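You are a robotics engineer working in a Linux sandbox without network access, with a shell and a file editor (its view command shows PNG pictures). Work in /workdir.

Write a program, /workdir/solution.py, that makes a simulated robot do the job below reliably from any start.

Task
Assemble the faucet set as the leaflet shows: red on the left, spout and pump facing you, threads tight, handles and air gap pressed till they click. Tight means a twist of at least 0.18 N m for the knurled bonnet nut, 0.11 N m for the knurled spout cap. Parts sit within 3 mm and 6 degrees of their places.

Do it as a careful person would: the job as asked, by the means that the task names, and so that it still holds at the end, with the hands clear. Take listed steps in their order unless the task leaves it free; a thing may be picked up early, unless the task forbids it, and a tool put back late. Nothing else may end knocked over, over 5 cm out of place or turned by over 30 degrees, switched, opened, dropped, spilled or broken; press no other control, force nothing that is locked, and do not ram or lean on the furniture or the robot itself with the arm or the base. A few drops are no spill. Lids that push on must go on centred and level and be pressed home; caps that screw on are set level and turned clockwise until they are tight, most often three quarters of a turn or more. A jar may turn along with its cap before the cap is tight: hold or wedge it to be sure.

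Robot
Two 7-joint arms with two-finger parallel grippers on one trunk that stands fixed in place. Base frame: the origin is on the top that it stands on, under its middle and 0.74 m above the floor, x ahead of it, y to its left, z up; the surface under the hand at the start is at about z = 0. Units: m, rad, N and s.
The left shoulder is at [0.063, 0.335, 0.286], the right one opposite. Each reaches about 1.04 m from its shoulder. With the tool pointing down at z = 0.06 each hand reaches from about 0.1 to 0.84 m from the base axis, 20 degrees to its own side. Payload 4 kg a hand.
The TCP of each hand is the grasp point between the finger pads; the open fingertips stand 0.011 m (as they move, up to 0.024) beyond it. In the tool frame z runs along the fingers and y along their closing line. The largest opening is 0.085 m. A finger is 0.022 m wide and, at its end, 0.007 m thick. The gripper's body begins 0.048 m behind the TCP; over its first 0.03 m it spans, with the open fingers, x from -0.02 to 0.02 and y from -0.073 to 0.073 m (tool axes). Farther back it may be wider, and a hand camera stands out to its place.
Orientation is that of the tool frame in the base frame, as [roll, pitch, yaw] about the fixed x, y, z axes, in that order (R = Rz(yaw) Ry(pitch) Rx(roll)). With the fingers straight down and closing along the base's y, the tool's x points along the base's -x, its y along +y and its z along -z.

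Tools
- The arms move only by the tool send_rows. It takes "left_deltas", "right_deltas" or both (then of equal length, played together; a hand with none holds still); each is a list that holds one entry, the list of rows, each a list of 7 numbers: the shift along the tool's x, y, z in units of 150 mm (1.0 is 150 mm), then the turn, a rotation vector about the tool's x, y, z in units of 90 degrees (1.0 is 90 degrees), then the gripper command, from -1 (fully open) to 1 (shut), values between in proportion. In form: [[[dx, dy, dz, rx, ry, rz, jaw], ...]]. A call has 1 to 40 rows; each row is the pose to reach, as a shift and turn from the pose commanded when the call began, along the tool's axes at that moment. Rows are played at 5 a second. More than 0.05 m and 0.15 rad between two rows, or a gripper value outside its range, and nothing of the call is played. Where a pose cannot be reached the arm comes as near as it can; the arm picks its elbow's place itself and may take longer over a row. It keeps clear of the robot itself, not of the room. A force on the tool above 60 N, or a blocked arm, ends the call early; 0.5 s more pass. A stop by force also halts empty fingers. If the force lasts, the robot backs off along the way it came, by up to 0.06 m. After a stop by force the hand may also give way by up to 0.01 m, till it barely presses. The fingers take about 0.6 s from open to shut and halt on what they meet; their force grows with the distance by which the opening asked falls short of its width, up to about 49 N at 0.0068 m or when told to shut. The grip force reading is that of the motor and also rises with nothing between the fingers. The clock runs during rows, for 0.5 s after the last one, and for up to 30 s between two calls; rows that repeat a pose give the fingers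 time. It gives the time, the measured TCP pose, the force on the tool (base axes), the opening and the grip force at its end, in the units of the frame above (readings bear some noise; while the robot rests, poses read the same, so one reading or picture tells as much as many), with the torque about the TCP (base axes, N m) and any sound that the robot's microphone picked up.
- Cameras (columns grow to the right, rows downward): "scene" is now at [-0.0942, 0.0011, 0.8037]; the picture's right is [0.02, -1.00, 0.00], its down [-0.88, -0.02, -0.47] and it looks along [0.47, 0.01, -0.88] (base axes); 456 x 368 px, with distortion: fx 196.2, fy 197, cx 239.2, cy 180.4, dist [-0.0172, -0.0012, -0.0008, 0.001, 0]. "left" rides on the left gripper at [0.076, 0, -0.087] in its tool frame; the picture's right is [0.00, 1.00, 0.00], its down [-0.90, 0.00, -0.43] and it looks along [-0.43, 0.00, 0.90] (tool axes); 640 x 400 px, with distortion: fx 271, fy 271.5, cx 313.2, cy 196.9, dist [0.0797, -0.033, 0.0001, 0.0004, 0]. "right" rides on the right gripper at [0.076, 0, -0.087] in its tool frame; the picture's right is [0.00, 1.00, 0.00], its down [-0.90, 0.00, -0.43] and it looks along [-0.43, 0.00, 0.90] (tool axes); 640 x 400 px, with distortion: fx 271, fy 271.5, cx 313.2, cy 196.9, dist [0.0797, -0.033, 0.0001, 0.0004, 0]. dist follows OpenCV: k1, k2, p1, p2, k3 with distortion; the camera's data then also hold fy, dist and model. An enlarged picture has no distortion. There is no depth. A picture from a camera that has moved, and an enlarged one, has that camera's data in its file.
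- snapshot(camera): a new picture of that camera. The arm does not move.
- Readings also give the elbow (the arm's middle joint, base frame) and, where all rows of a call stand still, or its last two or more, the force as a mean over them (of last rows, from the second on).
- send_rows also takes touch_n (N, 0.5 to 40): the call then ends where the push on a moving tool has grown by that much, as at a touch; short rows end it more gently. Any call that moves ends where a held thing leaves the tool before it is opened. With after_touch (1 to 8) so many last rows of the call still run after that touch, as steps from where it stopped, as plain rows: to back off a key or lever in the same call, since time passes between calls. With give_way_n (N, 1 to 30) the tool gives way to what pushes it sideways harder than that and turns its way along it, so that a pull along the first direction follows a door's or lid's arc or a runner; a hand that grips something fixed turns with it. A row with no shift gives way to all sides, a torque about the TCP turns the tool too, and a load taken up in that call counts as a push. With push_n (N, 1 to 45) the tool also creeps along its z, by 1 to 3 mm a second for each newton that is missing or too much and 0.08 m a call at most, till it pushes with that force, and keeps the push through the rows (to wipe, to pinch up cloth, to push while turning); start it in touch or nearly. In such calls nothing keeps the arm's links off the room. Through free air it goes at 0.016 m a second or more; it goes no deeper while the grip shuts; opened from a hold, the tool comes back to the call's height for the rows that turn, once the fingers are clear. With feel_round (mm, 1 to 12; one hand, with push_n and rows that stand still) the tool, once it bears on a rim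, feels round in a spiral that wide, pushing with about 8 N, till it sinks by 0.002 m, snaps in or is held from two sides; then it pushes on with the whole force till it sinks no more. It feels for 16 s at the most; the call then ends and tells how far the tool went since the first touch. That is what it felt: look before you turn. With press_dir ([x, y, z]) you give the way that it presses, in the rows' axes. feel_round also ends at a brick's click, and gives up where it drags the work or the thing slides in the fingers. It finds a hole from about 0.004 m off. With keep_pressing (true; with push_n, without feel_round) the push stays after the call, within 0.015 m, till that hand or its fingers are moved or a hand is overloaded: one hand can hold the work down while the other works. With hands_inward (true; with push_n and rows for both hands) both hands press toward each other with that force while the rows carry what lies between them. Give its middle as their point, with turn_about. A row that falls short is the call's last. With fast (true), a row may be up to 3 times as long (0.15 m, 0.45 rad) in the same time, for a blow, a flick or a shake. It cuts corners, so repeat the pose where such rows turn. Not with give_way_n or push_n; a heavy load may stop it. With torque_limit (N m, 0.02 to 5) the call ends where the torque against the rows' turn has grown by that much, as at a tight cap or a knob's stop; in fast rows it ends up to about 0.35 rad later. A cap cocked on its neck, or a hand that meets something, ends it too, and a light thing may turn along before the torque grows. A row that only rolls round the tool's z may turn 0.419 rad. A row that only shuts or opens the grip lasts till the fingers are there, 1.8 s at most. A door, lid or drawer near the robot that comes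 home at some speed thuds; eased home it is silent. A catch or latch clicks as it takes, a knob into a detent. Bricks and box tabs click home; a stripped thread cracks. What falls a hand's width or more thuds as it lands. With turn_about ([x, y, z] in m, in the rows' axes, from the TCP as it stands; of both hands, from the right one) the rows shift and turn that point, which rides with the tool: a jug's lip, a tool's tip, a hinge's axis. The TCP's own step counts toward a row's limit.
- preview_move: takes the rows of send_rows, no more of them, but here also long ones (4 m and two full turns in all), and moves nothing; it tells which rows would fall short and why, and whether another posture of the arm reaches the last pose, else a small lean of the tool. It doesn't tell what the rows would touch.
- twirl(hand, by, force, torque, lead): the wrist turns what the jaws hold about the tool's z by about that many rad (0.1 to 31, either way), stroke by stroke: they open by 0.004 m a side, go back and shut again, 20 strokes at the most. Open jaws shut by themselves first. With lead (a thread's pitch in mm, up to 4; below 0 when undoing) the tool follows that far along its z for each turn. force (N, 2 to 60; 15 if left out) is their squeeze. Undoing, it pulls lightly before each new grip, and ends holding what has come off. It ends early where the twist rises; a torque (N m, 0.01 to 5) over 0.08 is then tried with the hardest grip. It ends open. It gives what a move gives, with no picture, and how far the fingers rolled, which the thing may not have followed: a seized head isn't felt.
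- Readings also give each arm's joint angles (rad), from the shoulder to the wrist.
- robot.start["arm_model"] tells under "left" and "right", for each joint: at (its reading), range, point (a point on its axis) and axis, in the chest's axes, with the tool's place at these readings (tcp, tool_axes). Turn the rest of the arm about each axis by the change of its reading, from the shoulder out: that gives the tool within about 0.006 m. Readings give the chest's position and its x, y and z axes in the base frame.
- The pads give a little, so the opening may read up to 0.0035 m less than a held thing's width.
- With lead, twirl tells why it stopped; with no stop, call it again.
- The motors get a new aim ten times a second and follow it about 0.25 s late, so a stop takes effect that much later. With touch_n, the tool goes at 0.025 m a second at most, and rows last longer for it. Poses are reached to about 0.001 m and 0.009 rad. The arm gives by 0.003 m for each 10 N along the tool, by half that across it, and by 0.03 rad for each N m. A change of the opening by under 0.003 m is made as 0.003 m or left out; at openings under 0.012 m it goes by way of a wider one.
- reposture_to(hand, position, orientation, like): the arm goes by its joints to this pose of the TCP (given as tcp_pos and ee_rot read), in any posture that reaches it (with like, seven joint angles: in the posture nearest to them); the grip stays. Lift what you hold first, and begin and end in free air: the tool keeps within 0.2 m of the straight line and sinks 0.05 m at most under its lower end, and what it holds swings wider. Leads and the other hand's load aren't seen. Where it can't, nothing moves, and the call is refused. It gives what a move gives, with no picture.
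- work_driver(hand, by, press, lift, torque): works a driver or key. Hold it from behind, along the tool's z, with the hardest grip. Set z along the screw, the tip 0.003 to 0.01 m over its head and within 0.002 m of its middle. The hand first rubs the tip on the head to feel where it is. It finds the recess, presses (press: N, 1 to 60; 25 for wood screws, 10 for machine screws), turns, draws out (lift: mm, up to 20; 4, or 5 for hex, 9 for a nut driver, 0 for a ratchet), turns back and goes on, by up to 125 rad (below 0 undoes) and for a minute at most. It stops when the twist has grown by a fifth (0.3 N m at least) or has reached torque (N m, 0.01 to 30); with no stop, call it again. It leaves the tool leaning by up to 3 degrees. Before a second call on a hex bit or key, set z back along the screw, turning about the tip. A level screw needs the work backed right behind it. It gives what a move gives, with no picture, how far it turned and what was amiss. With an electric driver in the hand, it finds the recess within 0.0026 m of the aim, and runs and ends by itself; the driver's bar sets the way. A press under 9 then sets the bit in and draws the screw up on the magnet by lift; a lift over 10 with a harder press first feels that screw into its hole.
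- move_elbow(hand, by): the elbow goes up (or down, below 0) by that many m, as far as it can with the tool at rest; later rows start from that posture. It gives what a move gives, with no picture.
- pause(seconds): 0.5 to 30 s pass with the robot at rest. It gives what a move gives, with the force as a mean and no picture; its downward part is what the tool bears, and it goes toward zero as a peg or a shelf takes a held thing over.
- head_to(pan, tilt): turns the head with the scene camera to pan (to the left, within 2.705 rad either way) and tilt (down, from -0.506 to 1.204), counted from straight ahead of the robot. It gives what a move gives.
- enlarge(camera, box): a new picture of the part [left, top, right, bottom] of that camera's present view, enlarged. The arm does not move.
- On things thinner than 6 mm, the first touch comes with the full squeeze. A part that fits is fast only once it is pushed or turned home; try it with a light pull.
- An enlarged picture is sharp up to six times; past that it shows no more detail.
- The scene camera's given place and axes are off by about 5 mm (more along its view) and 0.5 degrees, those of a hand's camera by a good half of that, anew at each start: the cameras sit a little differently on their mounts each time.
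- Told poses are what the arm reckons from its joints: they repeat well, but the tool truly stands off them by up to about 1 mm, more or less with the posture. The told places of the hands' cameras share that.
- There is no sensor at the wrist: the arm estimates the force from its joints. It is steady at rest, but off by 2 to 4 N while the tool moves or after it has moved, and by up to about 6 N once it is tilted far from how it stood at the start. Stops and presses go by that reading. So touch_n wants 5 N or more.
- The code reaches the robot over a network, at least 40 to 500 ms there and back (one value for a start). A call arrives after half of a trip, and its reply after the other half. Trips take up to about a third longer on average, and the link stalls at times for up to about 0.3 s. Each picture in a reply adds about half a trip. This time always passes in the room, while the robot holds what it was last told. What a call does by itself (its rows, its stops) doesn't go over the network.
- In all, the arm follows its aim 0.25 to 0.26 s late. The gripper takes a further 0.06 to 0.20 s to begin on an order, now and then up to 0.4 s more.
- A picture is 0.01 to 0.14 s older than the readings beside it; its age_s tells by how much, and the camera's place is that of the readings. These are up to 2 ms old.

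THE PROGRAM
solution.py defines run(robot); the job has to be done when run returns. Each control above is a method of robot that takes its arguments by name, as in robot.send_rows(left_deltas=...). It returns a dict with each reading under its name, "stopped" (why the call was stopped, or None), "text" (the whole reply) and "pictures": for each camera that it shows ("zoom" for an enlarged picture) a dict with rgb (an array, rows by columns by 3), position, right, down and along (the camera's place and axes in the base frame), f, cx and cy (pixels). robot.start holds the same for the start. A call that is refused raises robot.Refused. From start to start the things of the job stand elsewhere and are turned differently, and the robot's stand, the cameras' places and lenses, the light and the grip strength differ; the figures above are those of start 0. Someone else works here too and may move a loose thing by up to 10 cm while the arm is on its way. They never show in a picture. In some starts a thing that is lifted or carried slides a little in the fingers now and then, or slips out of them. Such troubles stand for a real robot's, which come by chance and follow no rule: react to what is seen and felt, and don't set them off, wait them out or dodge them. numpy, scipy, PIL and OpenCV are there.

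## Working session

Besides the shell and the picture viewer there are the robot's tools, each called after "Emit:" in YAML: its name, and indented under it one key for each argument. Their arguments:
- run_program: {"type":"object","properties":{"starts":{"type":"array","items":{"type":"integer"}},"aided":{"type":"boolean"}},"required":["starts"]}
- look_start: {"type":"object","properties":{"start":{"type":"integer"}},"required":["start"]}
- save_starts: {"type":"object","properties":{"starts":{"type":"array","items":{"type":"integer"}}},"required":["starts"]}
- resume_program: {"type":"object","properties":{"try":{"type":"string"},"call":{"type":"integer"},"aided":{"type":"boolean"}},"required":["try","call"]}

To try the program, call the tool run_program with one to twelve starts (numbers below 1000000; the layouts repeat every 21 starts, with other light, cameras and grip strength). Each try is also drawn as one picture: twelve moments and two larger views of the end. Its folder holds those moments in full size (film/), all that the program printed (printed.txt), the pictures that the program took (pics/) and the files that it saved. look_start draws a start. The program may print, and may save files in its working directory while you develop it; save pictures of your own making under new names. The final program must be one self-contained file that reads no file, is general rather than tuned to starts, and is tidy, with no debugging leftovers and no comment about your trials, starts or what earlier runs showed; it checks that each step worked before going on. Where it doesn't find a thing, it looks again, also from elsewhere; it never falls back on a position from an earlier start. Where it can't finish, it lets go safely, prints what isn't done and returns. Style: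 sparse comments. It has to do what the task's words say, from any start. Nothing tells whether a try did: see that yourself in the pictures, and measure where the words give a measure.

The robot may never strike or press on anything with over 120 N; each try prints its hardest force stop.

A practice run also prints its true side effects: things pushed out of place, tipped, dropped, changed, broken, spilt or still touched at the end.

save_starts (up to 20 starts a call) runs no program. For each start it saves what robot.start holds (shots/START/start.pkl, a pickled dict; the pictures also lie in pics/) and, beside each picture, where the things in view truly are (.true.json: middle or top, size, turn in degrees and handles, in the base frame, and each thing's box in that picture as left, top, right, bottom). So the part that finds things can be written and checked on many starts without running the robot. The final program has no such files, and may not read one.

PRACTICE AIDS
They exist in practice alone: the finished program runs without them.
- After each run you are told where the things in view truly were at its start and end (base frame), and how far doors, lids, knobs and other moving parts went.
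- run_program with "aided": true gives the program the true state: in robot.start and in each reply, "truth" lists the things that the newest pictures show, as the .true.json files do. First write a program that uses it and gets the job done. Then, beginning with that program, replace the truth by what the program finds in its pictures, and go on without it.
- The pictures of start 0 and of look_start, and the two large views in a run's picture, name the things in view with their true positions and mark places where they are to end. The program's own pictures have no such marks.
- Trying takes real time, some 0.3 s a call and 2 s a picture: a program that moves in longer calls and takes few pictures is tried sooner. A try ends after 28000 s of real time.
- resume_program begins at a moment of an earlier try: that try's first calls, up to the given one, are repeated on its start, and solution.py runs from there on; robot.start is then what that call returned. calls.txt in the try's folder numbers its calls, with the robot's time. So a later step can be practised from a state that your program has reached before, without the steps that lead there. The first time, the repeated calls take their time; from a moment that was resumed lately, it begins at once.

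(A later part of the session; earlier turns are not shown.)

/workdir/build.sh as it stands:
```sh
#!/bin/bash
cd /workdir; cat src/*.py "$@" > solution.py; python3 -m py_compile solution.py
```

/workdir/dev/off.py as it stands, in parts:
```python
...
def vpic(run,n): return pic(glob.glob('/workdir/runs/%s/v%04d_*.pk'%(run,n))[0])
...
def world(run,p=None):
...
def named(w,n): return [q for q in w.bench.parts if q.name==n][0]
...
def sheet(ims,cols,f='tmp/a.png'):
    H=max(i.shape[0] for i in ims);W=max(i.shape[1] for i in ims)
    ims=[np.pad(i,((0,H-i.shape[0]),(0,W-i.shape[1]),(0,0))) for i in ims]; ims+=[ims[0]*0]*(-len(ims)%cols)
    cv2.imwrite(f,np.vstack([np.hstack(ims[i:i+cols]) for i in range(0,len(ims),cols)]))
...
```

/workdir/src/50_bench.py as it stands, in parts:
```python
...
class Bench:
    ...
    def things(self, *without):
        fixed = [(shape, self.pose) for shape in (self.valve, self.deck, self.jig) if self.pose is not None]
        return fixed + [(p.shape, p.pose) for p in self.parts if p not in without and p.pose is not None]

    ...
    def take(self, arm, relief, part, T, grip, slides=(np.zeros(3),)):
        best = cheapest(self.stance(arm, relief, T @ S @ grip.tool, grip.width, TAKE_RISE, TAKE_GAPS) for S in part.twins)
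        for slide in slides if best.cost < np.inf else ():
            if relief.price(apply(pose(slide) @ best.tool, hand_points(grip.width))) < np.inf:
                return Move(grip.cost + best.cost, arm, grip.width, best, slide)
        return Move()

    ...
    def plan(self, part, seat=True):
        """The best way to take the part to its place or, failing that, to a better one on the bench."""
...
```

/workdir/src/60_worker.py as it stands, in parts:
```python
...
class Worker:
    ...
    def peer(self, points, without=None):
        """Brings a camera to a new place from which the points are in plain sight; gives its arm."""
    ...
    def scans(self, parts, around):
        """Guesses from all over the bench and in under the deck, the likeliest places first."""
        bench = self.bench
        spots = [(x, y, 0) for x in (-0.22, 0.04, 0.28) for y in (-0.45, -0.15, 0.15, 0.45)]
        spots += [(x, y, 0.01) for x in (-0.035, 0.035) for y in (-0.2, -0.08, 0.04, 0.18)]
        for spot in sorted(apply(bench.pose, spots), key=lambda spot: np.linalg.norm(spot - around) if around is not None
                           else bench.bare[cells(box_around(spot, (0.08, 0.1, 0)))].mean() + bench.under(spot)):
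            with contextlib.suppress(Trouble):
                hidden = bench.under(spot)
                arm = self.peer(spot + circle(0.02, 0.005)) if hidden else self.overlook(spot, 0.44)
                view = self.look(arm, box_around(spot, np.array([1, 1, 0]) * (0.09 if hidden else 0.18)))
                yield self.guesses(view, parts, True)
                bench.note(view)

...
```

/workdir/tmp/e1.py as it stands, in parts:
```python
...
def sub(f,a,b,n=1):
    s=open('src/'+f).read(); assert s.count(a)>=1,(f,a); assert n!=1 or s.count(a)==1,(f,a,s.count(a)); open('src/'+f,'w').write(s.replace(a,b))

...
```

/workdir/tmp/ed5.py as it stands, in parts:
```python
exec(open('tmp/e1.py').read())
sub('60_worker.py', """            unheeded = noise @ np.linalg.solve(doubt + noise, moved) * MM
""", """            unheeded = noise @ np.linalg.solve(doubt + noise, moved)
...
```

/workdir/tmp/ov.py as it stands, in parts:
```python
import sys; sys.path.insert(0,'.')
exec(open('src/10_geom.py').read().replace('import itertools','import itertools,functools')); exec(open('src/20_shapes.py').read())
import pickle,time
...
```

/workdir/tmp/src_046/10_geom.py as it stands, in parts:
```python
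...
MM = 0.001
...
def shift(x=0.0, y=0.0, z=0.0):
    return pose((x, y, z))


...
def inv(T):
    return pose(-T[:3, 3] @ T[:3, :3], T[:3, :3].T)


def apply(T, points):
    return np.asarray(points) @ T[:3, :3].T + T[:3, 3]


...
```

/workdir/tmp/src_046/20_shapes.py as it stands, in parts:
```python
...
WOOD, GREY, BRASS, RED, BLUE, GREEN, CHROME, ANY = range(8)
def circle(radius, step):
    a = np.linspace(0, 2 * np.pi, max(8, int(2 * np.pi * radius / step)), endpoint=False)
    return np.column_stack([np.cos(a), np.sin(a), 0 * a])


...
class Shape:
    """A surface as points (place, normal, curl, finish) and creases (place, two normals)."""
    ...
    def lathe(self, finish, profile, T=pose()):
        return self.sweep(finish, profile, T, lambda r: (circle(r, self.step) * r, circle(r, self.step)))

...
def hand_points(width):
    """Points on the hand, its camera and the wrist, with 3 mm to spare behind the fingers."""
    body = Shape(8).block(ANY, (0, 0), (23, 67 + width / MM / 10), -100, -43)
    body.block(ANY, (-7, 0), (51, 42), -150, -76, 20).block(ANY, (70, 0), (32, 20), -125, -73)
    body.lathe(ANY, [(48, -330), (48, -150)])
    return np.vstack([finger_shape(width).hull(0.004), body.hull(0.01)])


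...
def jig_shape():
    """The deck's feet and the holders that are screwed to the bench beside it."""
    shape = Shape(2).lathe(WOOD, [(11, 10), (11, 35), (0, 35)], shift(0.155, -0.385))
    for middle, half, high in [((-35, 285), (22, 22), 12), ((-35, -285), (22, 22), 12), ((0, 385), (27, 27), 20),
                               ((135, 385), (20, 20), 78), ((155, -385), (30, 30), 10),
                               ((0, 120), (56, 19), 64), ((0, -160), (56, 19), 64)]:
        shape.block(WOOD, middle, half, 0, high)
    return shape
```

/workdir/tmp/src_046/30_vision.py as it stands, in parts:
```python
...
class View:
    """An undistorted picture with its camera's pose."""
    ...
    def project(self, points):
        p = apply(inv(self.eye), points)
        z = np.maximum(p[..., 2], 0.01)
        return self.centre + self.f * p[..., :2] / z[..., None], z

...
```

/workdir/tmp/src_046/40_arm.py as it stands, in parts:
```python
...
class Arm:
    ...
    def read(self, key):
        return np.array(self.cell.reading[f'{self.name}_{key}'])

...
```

```bash
cd /workdir && cat dev/mkres.py; grep -n -E "slipped|seek|=====.*collar" runs/046_start184/log.txt | head -12 | cut -c1-200; ls runs/046_start184 | grep -E "^v0(5[2-7])" | grep pk; sed -n 535,560p runs/046_start184/calls.txt | tr '\n' ';'; (OMP_NUM_THREADS=1 timeout 500 python3 dev/mock.py 1 'pump collar' 'soap pump' | tail -5; grep -c Traceback tmp/mock/log.txt)
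```

```text
"""mkres.py RUN N 'python body using w, arm, part' : solution.py = current src resumed from the state of look N"""
import sys, base64, zlib, subprocess
exec(open('/workdir/dev/off.py').read())
run, n, body = sys.argv[1], int(sys.argv[2]), sys.argv[3]
p = vpic(run, n); w = world(run, p); s = dict(_W['s'])
files = sorted(glob.glob('/workdir/runs/%s/v*.pk' % run)); mounts, wood, camera, clutter = {}, {}, {}, None
for f in files:
    if int(os.path.basename(f)[1:5]) > n: break
    q = pickle.load(open(f, 'rb')); c = q['cam']
    wood[c], camera[c] = q['wood'], rigid(run, c)
    if q.get('clutter') is not None: clutter = q['clutter']
L = lambda x: {k: L(v) for k, v in x.items()} if isinstance(x, dict) else np.asarray(x).tolist() if isinstance(x, np.ndarray) else [L(v) for v in x] if isinstance(x, (list, tuple)) else x
pics = {k: dict({a: b for a, b in v.items() if a != 'rgb'}, shape=v['rgb'].shape) for k, v in s['pictures'].items()}
state = L(dict(model=s['arm_model'], pics=pics, mounts=mounts, wood=wood, camera=camera, deck=p['deck'], parts=p['parts'], cam=p['cam'], load=p['load'], held=p['held'], shown=p['shown'], job=p['job'], clutter=clutter))
blob = base64.b64encode(zlib.compress(json.dumps(state, default=float).encode())).decode()
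open('/workdir/tmp/res.py', 'w').write('''
import json, zlib, base64
def run(robot):
    S = json.loads(zlib.decompress(base64.b64decode(%r)))
    class R:
        Refused = robot.Refused
        start = dict(robot.start, arm_model=S['model'], pictures={k: dict(v, rgb=np.full(v['shape'], 128, np.uint8)) for k, v in S['pics'].items()})
        def __getattr__(s, k): return getattr(robot, k)
    w = Fitter(R()); w.job = S['job']; w.bench.pose = np.array(S['deck']); w.F = np.round(w.bench.pose[:3, 3] / 0.005) * 0.005
    for a in w.arms: a.camera = np.array(S['camera'][a.name]); w.cell.wood[a.name] = np.array(S['wood'][a.name])
    for q in w.bench.parts: T, q.fitted = S['parts'][q.name]; q.pose = None if T is None else np.array(T)
    w.bench.bare, w.bench.cluttered = np.unpackbits(np.array(S['clutter'], np.uint8)).reshape(2, *CELLS) > 0
    arm = w.active = [a for a in w.arms if a.name == S['cam']][0]; named = {q.name: q for q in w.bench.parts}; part = named[S['job']]; part.handled = True
    arm.opening = arm.width
    if S['load']: arm.load, arm.held, arm.shown, arm.opening = named[S['load']], np.array(S['held']), None if S['shown'] is None else np.array(S['shown']), 0
    def watch(*names):
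        inner = Cell.call
        def call(s, name, **kw):
            d = inner(s, name, **kw)
            if name not in ('preview_move', 'enlarge'): print(s.n, name, traceback.extract_stack()[-6:][0].name, np.round(arm.pose[:3, 3] / MM), np.round(arm.pose[:3, 2], 2).tolist(), 'w%%.0f' %% (arm.width / MM), *['| %%s %%s %%s' %% (t['yaw'], t['tilt'], t['foot_top_z']) for t in d.get('truth') or [] if t['name'] in names])
            return d
        Cell.call = call
    try:
%s
    except Trouble as e: print('TROUBLE', e)
    except Exception: print(traceback.format_exc()[-600:])
''' % (blob, '\n'.join('        ' + l for l in body.split('\n'))))
subprocess.run('./build.sh dev/truth.py dev/trace.py tmp/res.py', shell=True, cwd='/workdir')
193:404 t1049 seek cold handle [ 556.4 -142.    -0. ] err[-1.6 -1.  -0.2] lean 0/0
240:===== pump collar real 1429
247:!!!!! 514 pump collar it slipped out of the fingers
248:===== pump collar real 1455
249:521 t1262 seek pump collar [302.8 455.2  12.2] err[-1.4  2.5  0.6] lean 69/69
256:!!!!! 538 pump collar it slipped out of the fingers
257:===== pump collar real 1497
258:563 t1354 seek pump collar [323.5 297.9  -0. ] err[ 0.5 11.9 -0. ] lean 0/180
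260:594 t1438 seek pump collar [700.5 641.2  -0.1] err[377.5 355.2  -0.1] lean 0/180
263:625 t1518 seek pump collar [560.5  98.   -0.1] err[ 237.5 -188.    -0.1] lean 0/180
297:776 t1822 seek pump collar [325.2 285.3  35.9] err[ 2.2 -0.8 -0.1] lean 180/180
374:968 t2172 seek pump collar [718.7 647.5  19.9] err[377.7 360.5   1.9] lean 90/180
v0520_revisits.pk
v0521_revisits.pk
v0525_confirm.pk
v0526_spot.pk
v0529_confirm.pk
v0535_look.pk
v0544_revisits.pk
v0545_revisits.pk
v0549_revisits.pk
v0550_revisits.pk
v0557_revisits.pk
v0558_revisits.pk
v0562_revisits.pk
v0563_revisits.pk
v0571_confirm.pk
v0575_revisits.pk
v0576_revisits.pk
535 1290.6 s enlarge;536 1292.4 s send_rows;537 1293.0 s preview_move;538 1296.0 s send_rows;539 1297.2 s send_rows;540 1298.6 s send_rows;541 1299.7 s send_rows;542 1300.2 s preview_move;543 1308.0 s send_rows;544 1308.2 s enlarge;545 1310.0 s enlarge;546 1313.6 s send_rows;547 1314.1 s preview_move;548 1316.9 s send_rows;549 1317.1 s enlarge;550 1320.8 s enlarge;551 1325.1 s send_rows;552 1325.7 s preview_move;553 1333.4 s send_rows;554 1334.5 s send_rows;555 1335.1 s preview_move;556 1343.5 s send_rows;557 1343.8 s enlarge;558 1347.0 s enlarge;559 1351.1 s send_rows;560 1351.6 s preview_move;spout cap: the fingers did not get it
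spout cap: the fingers did not get it
Not done, since it gave up on the spout cap: spout cap, hot handle, cold handle, air gap cap, pump collar, air gap cover, soap pump, last look
real 273 sim 543 ['spout cap', 'hot handle', 'cold handle', 'air gap cap', 'pump collar', 'air gap cover', 'soap pump']
true off [('spout cap', np.float64(524.0)), ('hot handle', np.float64(201.0)), ('cold handle', np.float64(151.0)), ('air gap cap', np.float64(631.0)), ('pump collar', np.float64(253.0)), ('air gap cover', np.float64(160.0)), ('soap pump', np.float64(249.0))]
0
```

```bash
cd /workdir && python3 dev/mkres.py 046_start184 544 'part.last = w.bench.place(part)[:3, 3] + [-0.03, 0.08, 0.1]
w.persist("collar", w.install, part)
print(part.fitted, w.cell.reading["time_s"])'
```

```text
(no output)
```

Emit:
resume_program:
  try: "046_start184"
  call: 544
  aided: true

```text
start 184: the program ran to its end; ended at 1993 s after 222 calls; force stops 0; side effects: none; picture: runs/048_start184/film.png
truly, at the start (base frame, m): hot cartridge middle [0.319, 0.462, 0.032], turned -55.0 degrees; cold cartridge middle [0.102, -0.191, 0.032], turned -18.0 degrees; deck plate middle [0.209, 0.066, 0.01], turned -102.0 degrees; swivel spout middle [0.436, -0.285, 0.056], turned -90.0 degrees; soap pump collar middle [0.251, 0.491, 0.018], turned 86.0 degrees; soap pump middle [0.494, 0.456, 0.009], turned -54.0 degrees; knurled bonnet nut middle [0.219, 0.361, 0.009], turned -70.0 degrees; hot faucet handle middle [0.464, 0.259, 0.034], turned 13.0 degrees; knurled bonnet nut middle [0.256, -0.425, 0.009], turned -142.0 degrees; cold faucet handle middle [0.461, -0.144, 0.034], turned 10.0 degrees; knurled spout cap middle [0.376, -0.175, 0.012], turned -101.0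 degrees; air gap cap middle [0.326, 0.574, 0.009], turned 69.0 degrees; air gap cover middle [0.242, -0.35, 0.023], turned 7.0 degrees; leaflet middle [0.662, 0.059, 0.133], turned -79.0 degrees
truly, at the end (base frame, m): hot cartridge middle [0.366, 0.2, 0.126], turned -114.0 degrees; deck plate middle [0.365, 0.099, 0.094], turned -90.0 degrees; swivel spout middle [0.283, 0.1, 0.151], turned -90.0 degrees; soap pump collar middle [0.323, 0.286, 0.018], turned -69.0 degrees; soap pump middle [0.494, 0.456, 0.009], turned -54.0 degrees; knurled bonnet nut middle [0.365, 0.2, 0.12], turned -68.0 degrees; hot faucet handle middle [0.366, 0.2, 0.139], turned -90.0 degrees; cold faucet handle middle [0.365, -0.001, 0.139], turned 90.0 degrees; knurled spout cap middle [0.365, 0.1, 0.181], turned 104.0 degrees; air gap cap middle [0.365, -0.078, 0.115], turned 69.0 degrees; air gap cover middle [0.242, -0.35, 0.023], turned 7.0 degrees; pocket screw box middle [0.5, 0.66, 0.038], turned 5.0 degrees; leaflet middle [0.662, 0.059, 0.133], turned -79.0 degrees
collar: the fingers met something on the way down
collar: the fingers met something on the way down
collar: the fingers met something on the way down
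collar: the fingers met something on the way down
collar: the fingers met something on the way down
collar: the fingers met something on the way down
collar: the fingers met something on the way down
collar: the fingers met something on the way down
collar: the fingers met something on the way down
TROUBLE gave up on the collar
```

```bash
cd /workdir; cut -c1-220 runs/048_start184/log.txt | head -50
```

```text
===== pump collar real 966
4 t1324 peer left slant 0 at [-35.4 178.5  10. ]
8 t1331 peer left slant 15 at [ 34.6 178.4  10. ]
12 t1337 peer left slant 0 at [ 39.5 148.4   0. ]
20 t1357 peer left slant 15 at [-35.6  38.5  10. ]
28 t1376 peer left slant 1 at [34.4 38.4 10. ]
40 t1411 peer left slant 1 at [-35.8 -81.5  10. ]
44 t1419 peer left slant 15 at [ 34.2 -81.6  10. ]
52 t1438 peer left slant 1 at [  39.  -151.6    0. ]
60 t1464 peer left slant 1 at [ -36.  -201.5   10. ]
64 t1474 peer left slant 15 at [  34.  -201.6   10. ]
87 t1538 peer right slant 45 at [-44.6 182.6  17.9]
88 t1538 confirm True like 0.92 0.96 0.90 w7.5 #0 / 0.93 0.96 0.90 w7.4 #0 / 0.45 0.46 1.00 w0.5 #0 err[ 0.7 -1.2  0.1] lean 180/180
88 t1538 seek pump collar [323.8 284.8  36.1] err[ 0.7 -1.2  0.1] lean 180/180
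95 t1569 peer left slant 58 at [-41.2 184.3  18. ]
96 t1569 confirm True like 0.94 0.93 1.00 w8.1 #0 / 0.93 0.94 1.00 w8.1 #0 / 0.59 0.56 0.97 w2.0 #0 err[ 1.1  2.  -0.2] lean 180/180
100 t1578 peer left slant 58 at [-40.8 187.5  17.8]
101 t1578 confirm True like 0.91 0.94 0.96 w7.2 #0 / 0.91 0.93 0.96 w7.2 #0 / 0.57 0.59 1.00 w1.8 #0 err[ 1.4  1.1 -0.1] lean 180/180
104 t1595 peer left slant 58 at [-40.6 186.6  17.8]
105 t1595 confirm True like 0.96 0.93 1.00 w8.7 #0 / 0.97 0.94 1.00 w8.7 #0 / 0.64 0.54 0.91 w2.4 #0 err[ 1.4  1.5 -0.1] lean 180/180
109 t1603 peer left slant 58 at [-40.5 187.1  17.8]
110 t1603 confirm True like 0.94 0.93 0.96 w7.5 #0 / 0.93 0.93 0.96 w7.4 #0 / 0.60 0.62 1.00 w2.1 #0 err[ 2.   1.  -0.1] lean 180/180
115 t1632 approach left w40 open 54 tilt 60 cost 11.8 3.5 seats False at [325.  303.8  23.8] slide [-55.4  23.    0. ]
    > 117 send_rows line feel stopped in row 20 (left hand): touch
!!!!! 117 pump collar the fingers met something on the way down
===== pump collar real 1281
122 t1647 peer left slant 58 at [-40.  186.5  17.8]
123 t1647 confirm True like 0.90 0.96 0.99 w7.4 #0 / 0.90 0.95 0.99 w7.3 #0 / 0.61 0.55 0.90 w2.2 #0 err[ 2.7 -1.4  0.1] lean 180/180
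128 t1671 approach left w40 open 54 tilt 60 cost 15.8 7.5 seats False at [325.7 301.4  24. ] slide [-55.4  23.    0. ]
    > 130 send_rows line feel stopped in row 20 (left hand): touch
!!!!! 130 pump collar the fingers met something on the way down
===== pump collar real 1316
135 t1686 peer left slant 58 at [-39.3 184.2  18. ]
136 t1686 confirm True like 0.89 0.96 0.99 w7.1 #0 / 0.89 0.96 0.99 w7.2 #0 / 0.62 0.54 0.93 w2.3 #0 err[ 3.2 -1.3  0.1] lean 180/180
141 t1709 approach left w40 open 54 tilt 60 cost 19.8 11.5 seats False at [326.2 301.5  24. ] slide [-55.4  23.    0. ]
    > 143 send_rows line feel stopped in row 20 (left hand): touch
!!!!! 143 pump collar the fingers met something on the way down
===== pump collar real 1348
148 t1724 peer left slant 58 at [-38.8 184.2  18. ]
149 t1724 confirm True like 0.94 0.95 0.99 w7.9 #0 / 0.95 0.95 0.98 w7.9 #0 / 0.61 0.54 0.92 w2.0 #0 err[ 3.1 -1.5  0.1] lean 180/180
155 t1768 approach left w40 open 54 tilt 60 cost 24.4 16.1 seats False at [321.8 300.7  24.1] slide [-55.4  23.    0. ]
    > 157 send_rows line feel stopped in row 23 (left hand): touch
!!!!! 157 pump collar the fingers met something on the way down
===== pump collar real 1406
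162 t1784 peer left slant 58 at [-38.9 184.   18. ]
163 t1784 confirm True like 0.96 0.94 0.96 w8.1 #0 / 0.96 0.95 0.96 w8.3 #0 / 0.56 0.49 1.00 w1.6 #0 err[ 2.  -2.   0.1] lean 180/180
168 t1811 approach left w40 open 54 tilt 60 cost 28.4 20.1 seats False at [320.6 300.2  24.1] slide [-55.4  23.    0. ]
    > 170 send_rows line feel stopped in row 23 (left hand): touch
!!!!! 170 pump collar the fingers met something on the way down
===== pump collar real 1451
```

```bash
cd /workdir && python3 - <<'E'
exec(open('tmp/e1.py').read())
sub('60_worker.py',"self.peer(spot + circle(0.02, 0.005))","self.peer(spot + 0.02 * circle(1, 0.5))")
E
python3 dev/mkres.py 046_start184 544 'w.bench.locate(part, shift(0.323, 0.286, 0.036) @ turn(EX, np.pi))
move = w.approach(part, True); arm = move.arm; f0 = arm.force
print("entry", (inv(move.take.tool) @ move.take.entry)[:3, 3] / MM, "tool", np.round(move.take.tool, 3).tolist())
try: w.reach_in(arm, move.take.tool)
except Trouble as e: print(e)
print("left", (inv(move.take.tool) @ arm.pose)[:3, 3] / MM, "F", f0, arm.force, "M", arm.read("wrist_torque") * 100, arm.width)
pickle.dump((arm.pose, move.take.tool, arm.width, w.bench.pose), open("stop.pk", "wb"))
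w.look(arm, box_around(part.middle, 0.1))
eye = eye_of(w.cell.call("snapshot", camera="scene")["pictures"]["scene"]); p = w.cell.photograph("scene", eye, box_around(part.middle + [0, .05, .03], 0.08)); cv2.imwrite("sc.png", p["rgb"][:, :, ::-1])
o = w.arms[1]; T = pose(part.middle + [0, .06, .02]) @ turn(EY, -50 * DEG) @ shift(z=.33)
w.active = o; w.overlook(part.middle + [0, .06, .02], .36, [o], slants=[(0, turn(EY, -55 * DEG) @ turn(EX, 20 * DEG))]); w.look(o, box_around(part.middle + [0, .06, .02], 0.06))'
```

```text
(no output)
```

Emit:
resume_program:
  try: "046_start184"
  call: 544
  aided: true

```text
start 184: the program ran to its end; ended at 1510 s after 72 calls; force stops 0; side effects: none; picture: runs/049_start184/film.png
truly, at the start (base frame, m): hot cartridge middle [0.319, 0.462, 0.032], turned -55.0 degrees; cold cartridge middle [0.102, -0.191, 0.032], turned -18.0 degrees; deck plate middle [0.209, 0.066, 0.01], turned -102.0 degrees; swivel spout middle [0.436, -0.285, 0.056], turned -90.0 degrees; soap pump collar middle [0.251, 0.491, 0.018], turned 86.0 degrees; soap pump middle [0.494, 0.456, 0.009], turned -54.0 degrees; knurled bonnet nut middle [0.219, 0.361, 0.009], turned -70.0 degrees; hot faucet handle middle [0.464, 0.259, 0.034], turned 13.0 degrees; knurled bonnet nut middle [0.256, -0.425, 0.009], turned -142.0 degrees; cold faucet handle middle [0.461, -0.144, 0.034], turned 10.0 degrees; knurled spout cap middle [0.376, -0.175, 0.012], turned -101.0 degrees; air gap cap middle [0.326, 0.574, 0.009], turned 69.0 degrees; air gap cover middle [0.242, -0.35, 0.023], turned 7.0 degrees; leaflet middle [0.662, 0.059, 0.133], turned -79.0 degrees
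truly, at the end (base frame, m): deck plate middle [0.365, 0.099, 0.094], turned -90.0 degrees; swivel spout middle [0.283, 0.1, 0.151], turned -90.0 degrees; soap pump collar middle [0.323, 0.286, 0.018], turned -69.0 degrees; soap pump middle [0.494, 0.456, 0.009], turned -54.0 degrees; hot faucet handle middle [0.366, 0.2, 0.139], turned -90.0 degrees; cold faucet handle middle [0.365, -0.001, 0.139], turned 90.0 degrees; knurled spout cap middle [0.365, 0.1, 0.181], turned 104.0 degrees; air gap cap middle [0.365, -0.078, 0.115], turned 69.0 degrees; air gap cover middle [0.242, -0.35, 0.023], turned 7.0 degrees; pocket screw box middle [0.5, 0.66, 0.038], turned 5.0 degrees; leaflet middle [0.662, 0.059, 0.133], turned -79.0 degrees; angle stop middle [0.705, 0.65, 0.014], turned -65.0 degrees
TROUBLE there is no way to take it
```

```bash
cd /workdir && cut -c1-200 runs/049_start184/log.txt | head -12; cat > tmp/r6.py <<'E'
exec(open('dev/off.py').read())
run='048_start184'; p=vpic(run,110); w=world(run,p); b=w.bench; part=named(w,'pump collar'); part.handled=True
m=b.plan(part); print(m.cost,m.take.cost,m.take.tool,(inv(m.take.tool)@m.take.entry)[:3,3]/MM,m.take.opening)
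H=hand_points(m.take.opening)
for back in (0,10,20,30,45,60,75):
    P=apply(m.take.tool@shift(z=-back*MM),H); out=[]
    for n,(sh,T) in zip(['valve','deck','jig']+[q.name for q in b.parts if q is not part and q.pose is not None],b.things(part)):
        d=cKDTree(apply(T,sh.skin[:,:3])).query(P)[0]
        if d.min()<.02: out.append('%s %.0f at tool %s'%(n,d.min()/MM,(H[d.argmin()]/MM).round()))
    print(back,'low %.0f'%(P[:,2].min()/MM),out)
ims=[vpic(run,n)['rgb'][:,:,::-1] for n in (88,96,110,123)]
sheet(ims,2)
E
python3 tmp/r6.py
```

```text
3 t1316 peer left slant 58 at [-42.  185.5  17.9]
4 t1316 confirm True like 0.95 0.91 1.00 w8.3 #0 / 0.96 0.91 1.00 w8.4 #0 / 0.65 0.57 0.91 w2.7 #0 err[-0.3  0.3  0.1] lean 180/180
7 t1333 peer left slant 58 at [-42.2 185.8  18. ]
8 t1333 confirm True like 0.91 0.86 0.96 w7.0 #0 / 0.90 0.86 0.96 w6.9 #0 / 0.53 0.57 1.00 w1.4 #0 err[ 1.   0.6 -0.1] lean 180/180
12 t1341 peer left slant 58 at [-41.  186.1  17.8]
13 t1341 confirm True like 0.96 0.90 1.00 w8.3 #0 / 0.96 0.90 1.00 w8.4 #0 / 0.58 0.54 0.90 w1.9 #0 err[-0.   0.9  0. ] lean 180/180
16 t1354 peer left slant 58 at [-42.  186.4  17.9]
17 t1354 confirm True like 0.91 0.87 0.96 w7.3 #0 / 0.90 0.87 0.97 w7.3 #0 / 0.54 0.56 1.00 w1.4 #0 err[ 0.9  0.9 -0.1] lean 180/180
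21 t1363 peer left slant 58 at [-41.  186.4  17.8]
22 t1363 confirm True like 0.96 0.88 1.00 w8.5 #0 / 0.95 0.89 1.00 w8.3 #0 / 0.63 0.55 0.89 w2.5 #0 err[0.6 1.  0. ] lean 180/180
25 t1383 peer left slant 58 at [-41.4 186.5  17.9]
26 t1383 confirm True like 0.89 0.88 0.96 w6.9 #0 / 0.89 0.88 0.96 w7.0 #0 / 0.58 0.56 1.00 w1.9 #0 err[ 0.7  0.7 -0.1] lean 180/180Traceback (most recent call last):
  File "/workdir/tmp/r6.py", line 3, in <module>
    m=b.plan(part); print(m.cost,m.take.cost,m.take.tool,(inv(m.take.tool)@m.take.entry)[:3,3]/MM,m.take.opening)
                                 ^^^^^^^^^^^
AttributeError: 'NoneType' object has no attribute 'cost'
```

View /workdir/tmp/a.png

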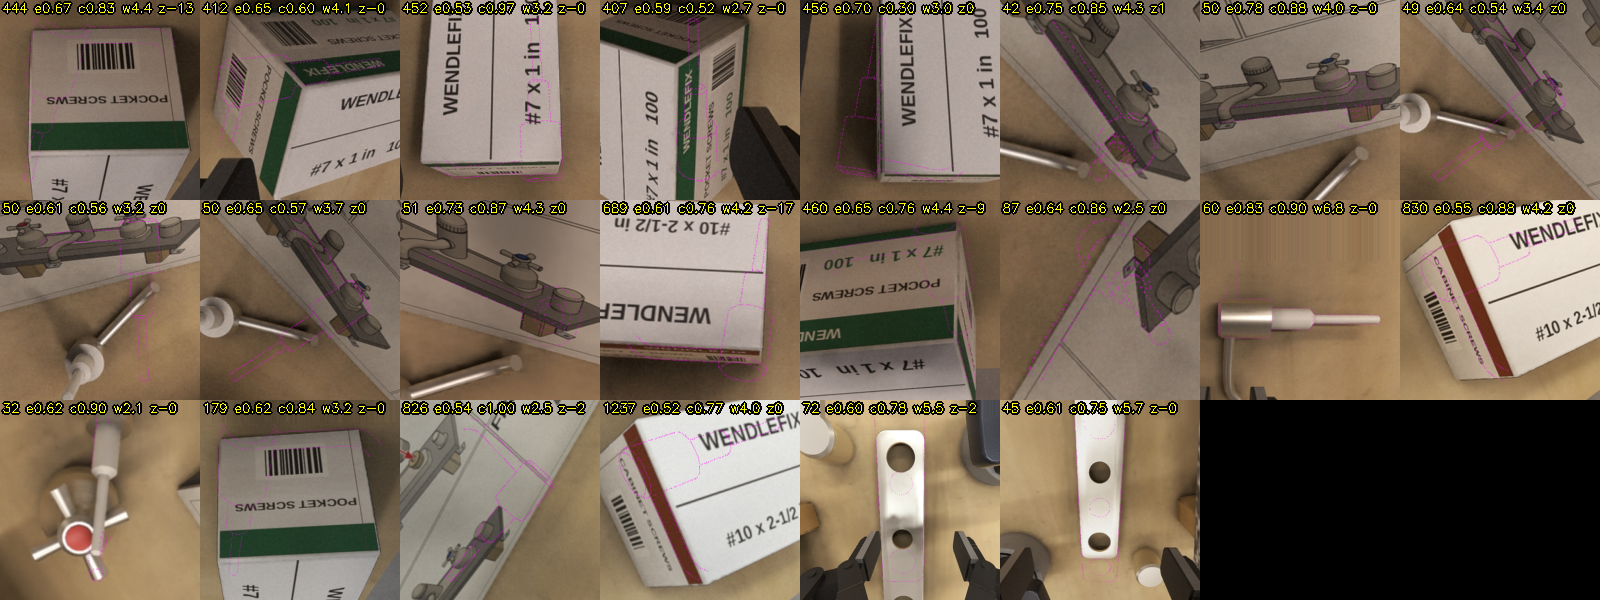

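```bash
cd /workdir && sed -i 's/p=vpic(run,110)/p=vpic(run,123)/' tmp/r6.py && sed -i 's/^sheet(ims,2)/top=np.clip(b.relief(part).floors[0]\/.15*255,0,255).astype(np.uint8); im=cv2.applyColorMap(top,cv2.COLORMAP_JET); im[cells(apply(m.take.tool,H))]=255; ims[1]=cv2.resize(im[160:360,520:840][::-1,::-1],None,fx=2,fy=2,interpolation=0); sheet(ims,2)/' tmp/r6.py && python3 tmp/r6.py
```

```text
11.776943173505737 3.4568577890076098 [[ 0.   -1.   -0.    0.32]
 [-0.5   0.   -0.87  0.3 ]
 [ 0.87  0.   -0.5   0.02]
 [ 0.    0.    0.    1.  ]] [  0.   0. -55.] 0.054
0 low 4 ['deck 9 at tool [ 19. -29. -33.]', 'jig 1 at tool [-58.   0. -80.]']
10 low 9 ['deck 9 at tool [ 19. -29. -21.]', 'jig 8 at tool [-58.   0. -80.]']
20 low 14 ['deck 9 at tool [ 19. -29. -12.]', 'jig 17 at tool [-50.  11. -76.]']
30 low 19 ['deck 13 at tool [ 19. -29. -12.]']
45 low 26 ['deck 17 at tool [ 11. -29.  12.]']
60 low 34 ['deck 18 at tool [ 11. -29.  21.]']
75 low 41 []
```

View /workdir/tmp/a.png

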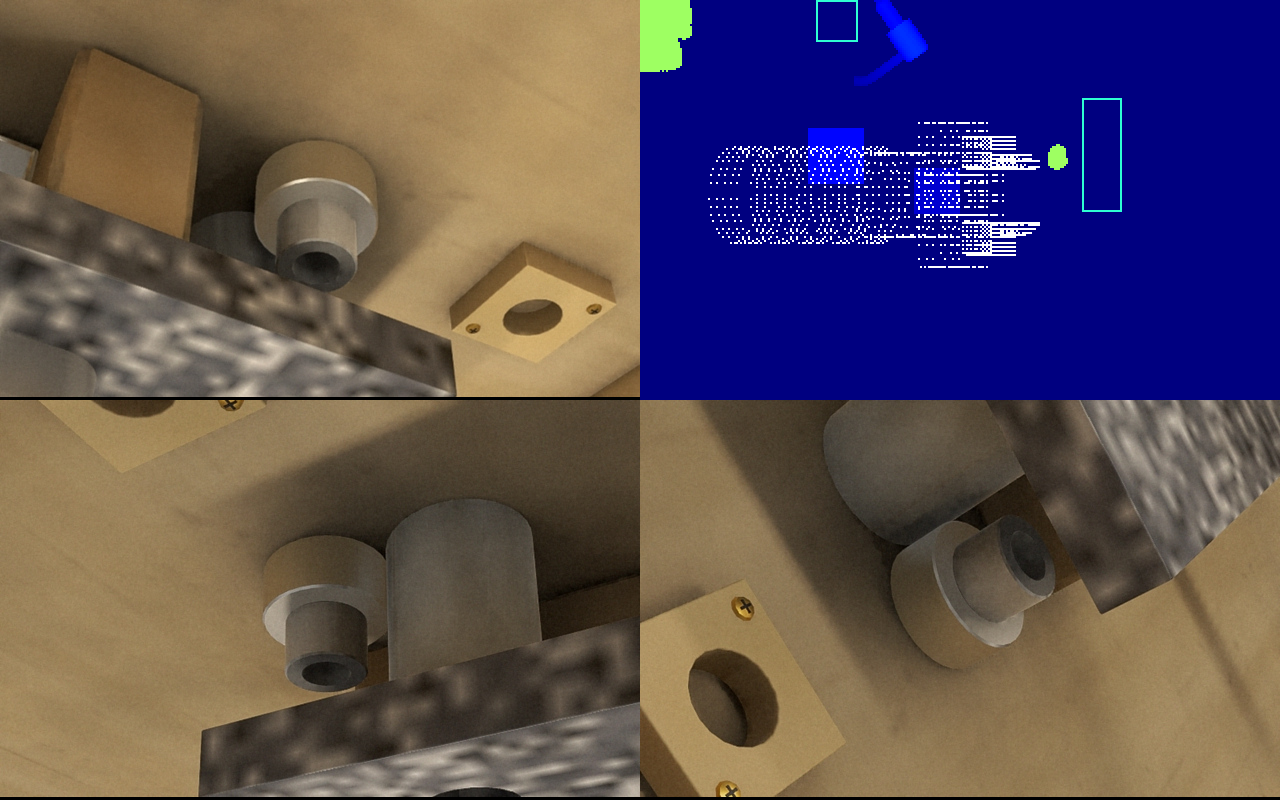

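```bash
cd /workdir && python3 - <<'E'
exec(open('tmp/e1.py').read())
sub('20_shapes.py','''    """The deck's feet and the holders that are screwed to the bench beside it."""
    shape = Shape(2).lathe(WOOD, [(11, 10), (11, 35), (0, 35)], shift(0.155, -0.385))
''','''    """The deck's feet, the soap bottle under it and the holders that are screwed to the bench beside it."""
    shape = Shape(2).lathe(WOOD, [(11, 10), (11, 35), (0, 35)], shift(0.155, -0.385))
    shape.lathe(GREY, [(23, 0), (23, 63)], shift(y=0.178))
''')
E
cat > tmp/r7.py <<'E'
exec(open('dev/off.py').read())
run='048_start184'; ims=[]
for n in (110,123):
    p=vpic(run,n); w=world(run,p); v=View(p,p['eye'],p['wood']); im=p['rgb'][:,:,::-1].copy()
    for u in v.project(apply(w.bench.pose,np.vstack([circle(1,.1)*.023+(0,.178,z) for z in (0,.03)])))[0]: cv2.circle(im,tuple(map(int,u)),1,(255,0,255),-1)
    ims.append(cv2.resize(im,None,fx=.7,fy=.7))
sheet(ims,2)
E
python3 tmp/r7.py; rm -rf tmp/src_050; cp -r src tmp/src_050; ./build.sh dev/truth.py dev/trace.py dev/drop.py
```

```text
(no output)
```

View /workdir/tmp/a.png

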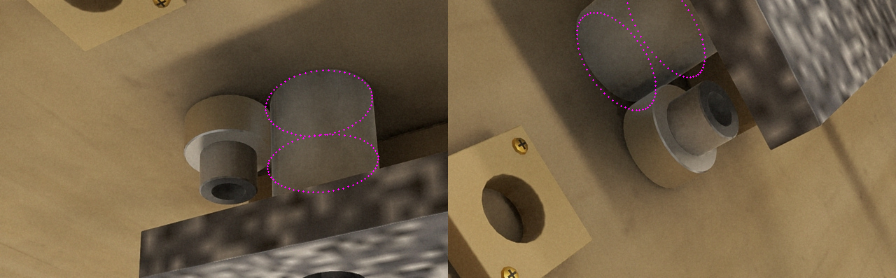

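```bash
cd /workdir && cat build.sh && wc -l src/*.py solution.py && diff -rq src tmp/src_050; tail -5 solution.py
```

```text
#!/bin/bash
cd /workdir; cat src/*.py "$@" > solution.py; python3 -m py_compile solution.py
   103 src/10_geom.py
   239 src/20_shapes.py
   180 src/25_parts.py
   355 src/30_vision.py
   196 src/40_arm.py
   369 src/50_bench.py
   405 src/60_worker.py
   424 src/70_fitter.py
  2442 solution.py
  4713 total
        else: w.persist('last look', w.review)
        w.persist('end', w.clear_hands)
    except (Exception, Skip): say(traceback.format_exc()); print(traceback.format_exc()[-200:])
    finally: print('real %.0f sim %.0f' % (time.time() - T0, w.cell.reading['time_s']), bad)
SALT = 0
```

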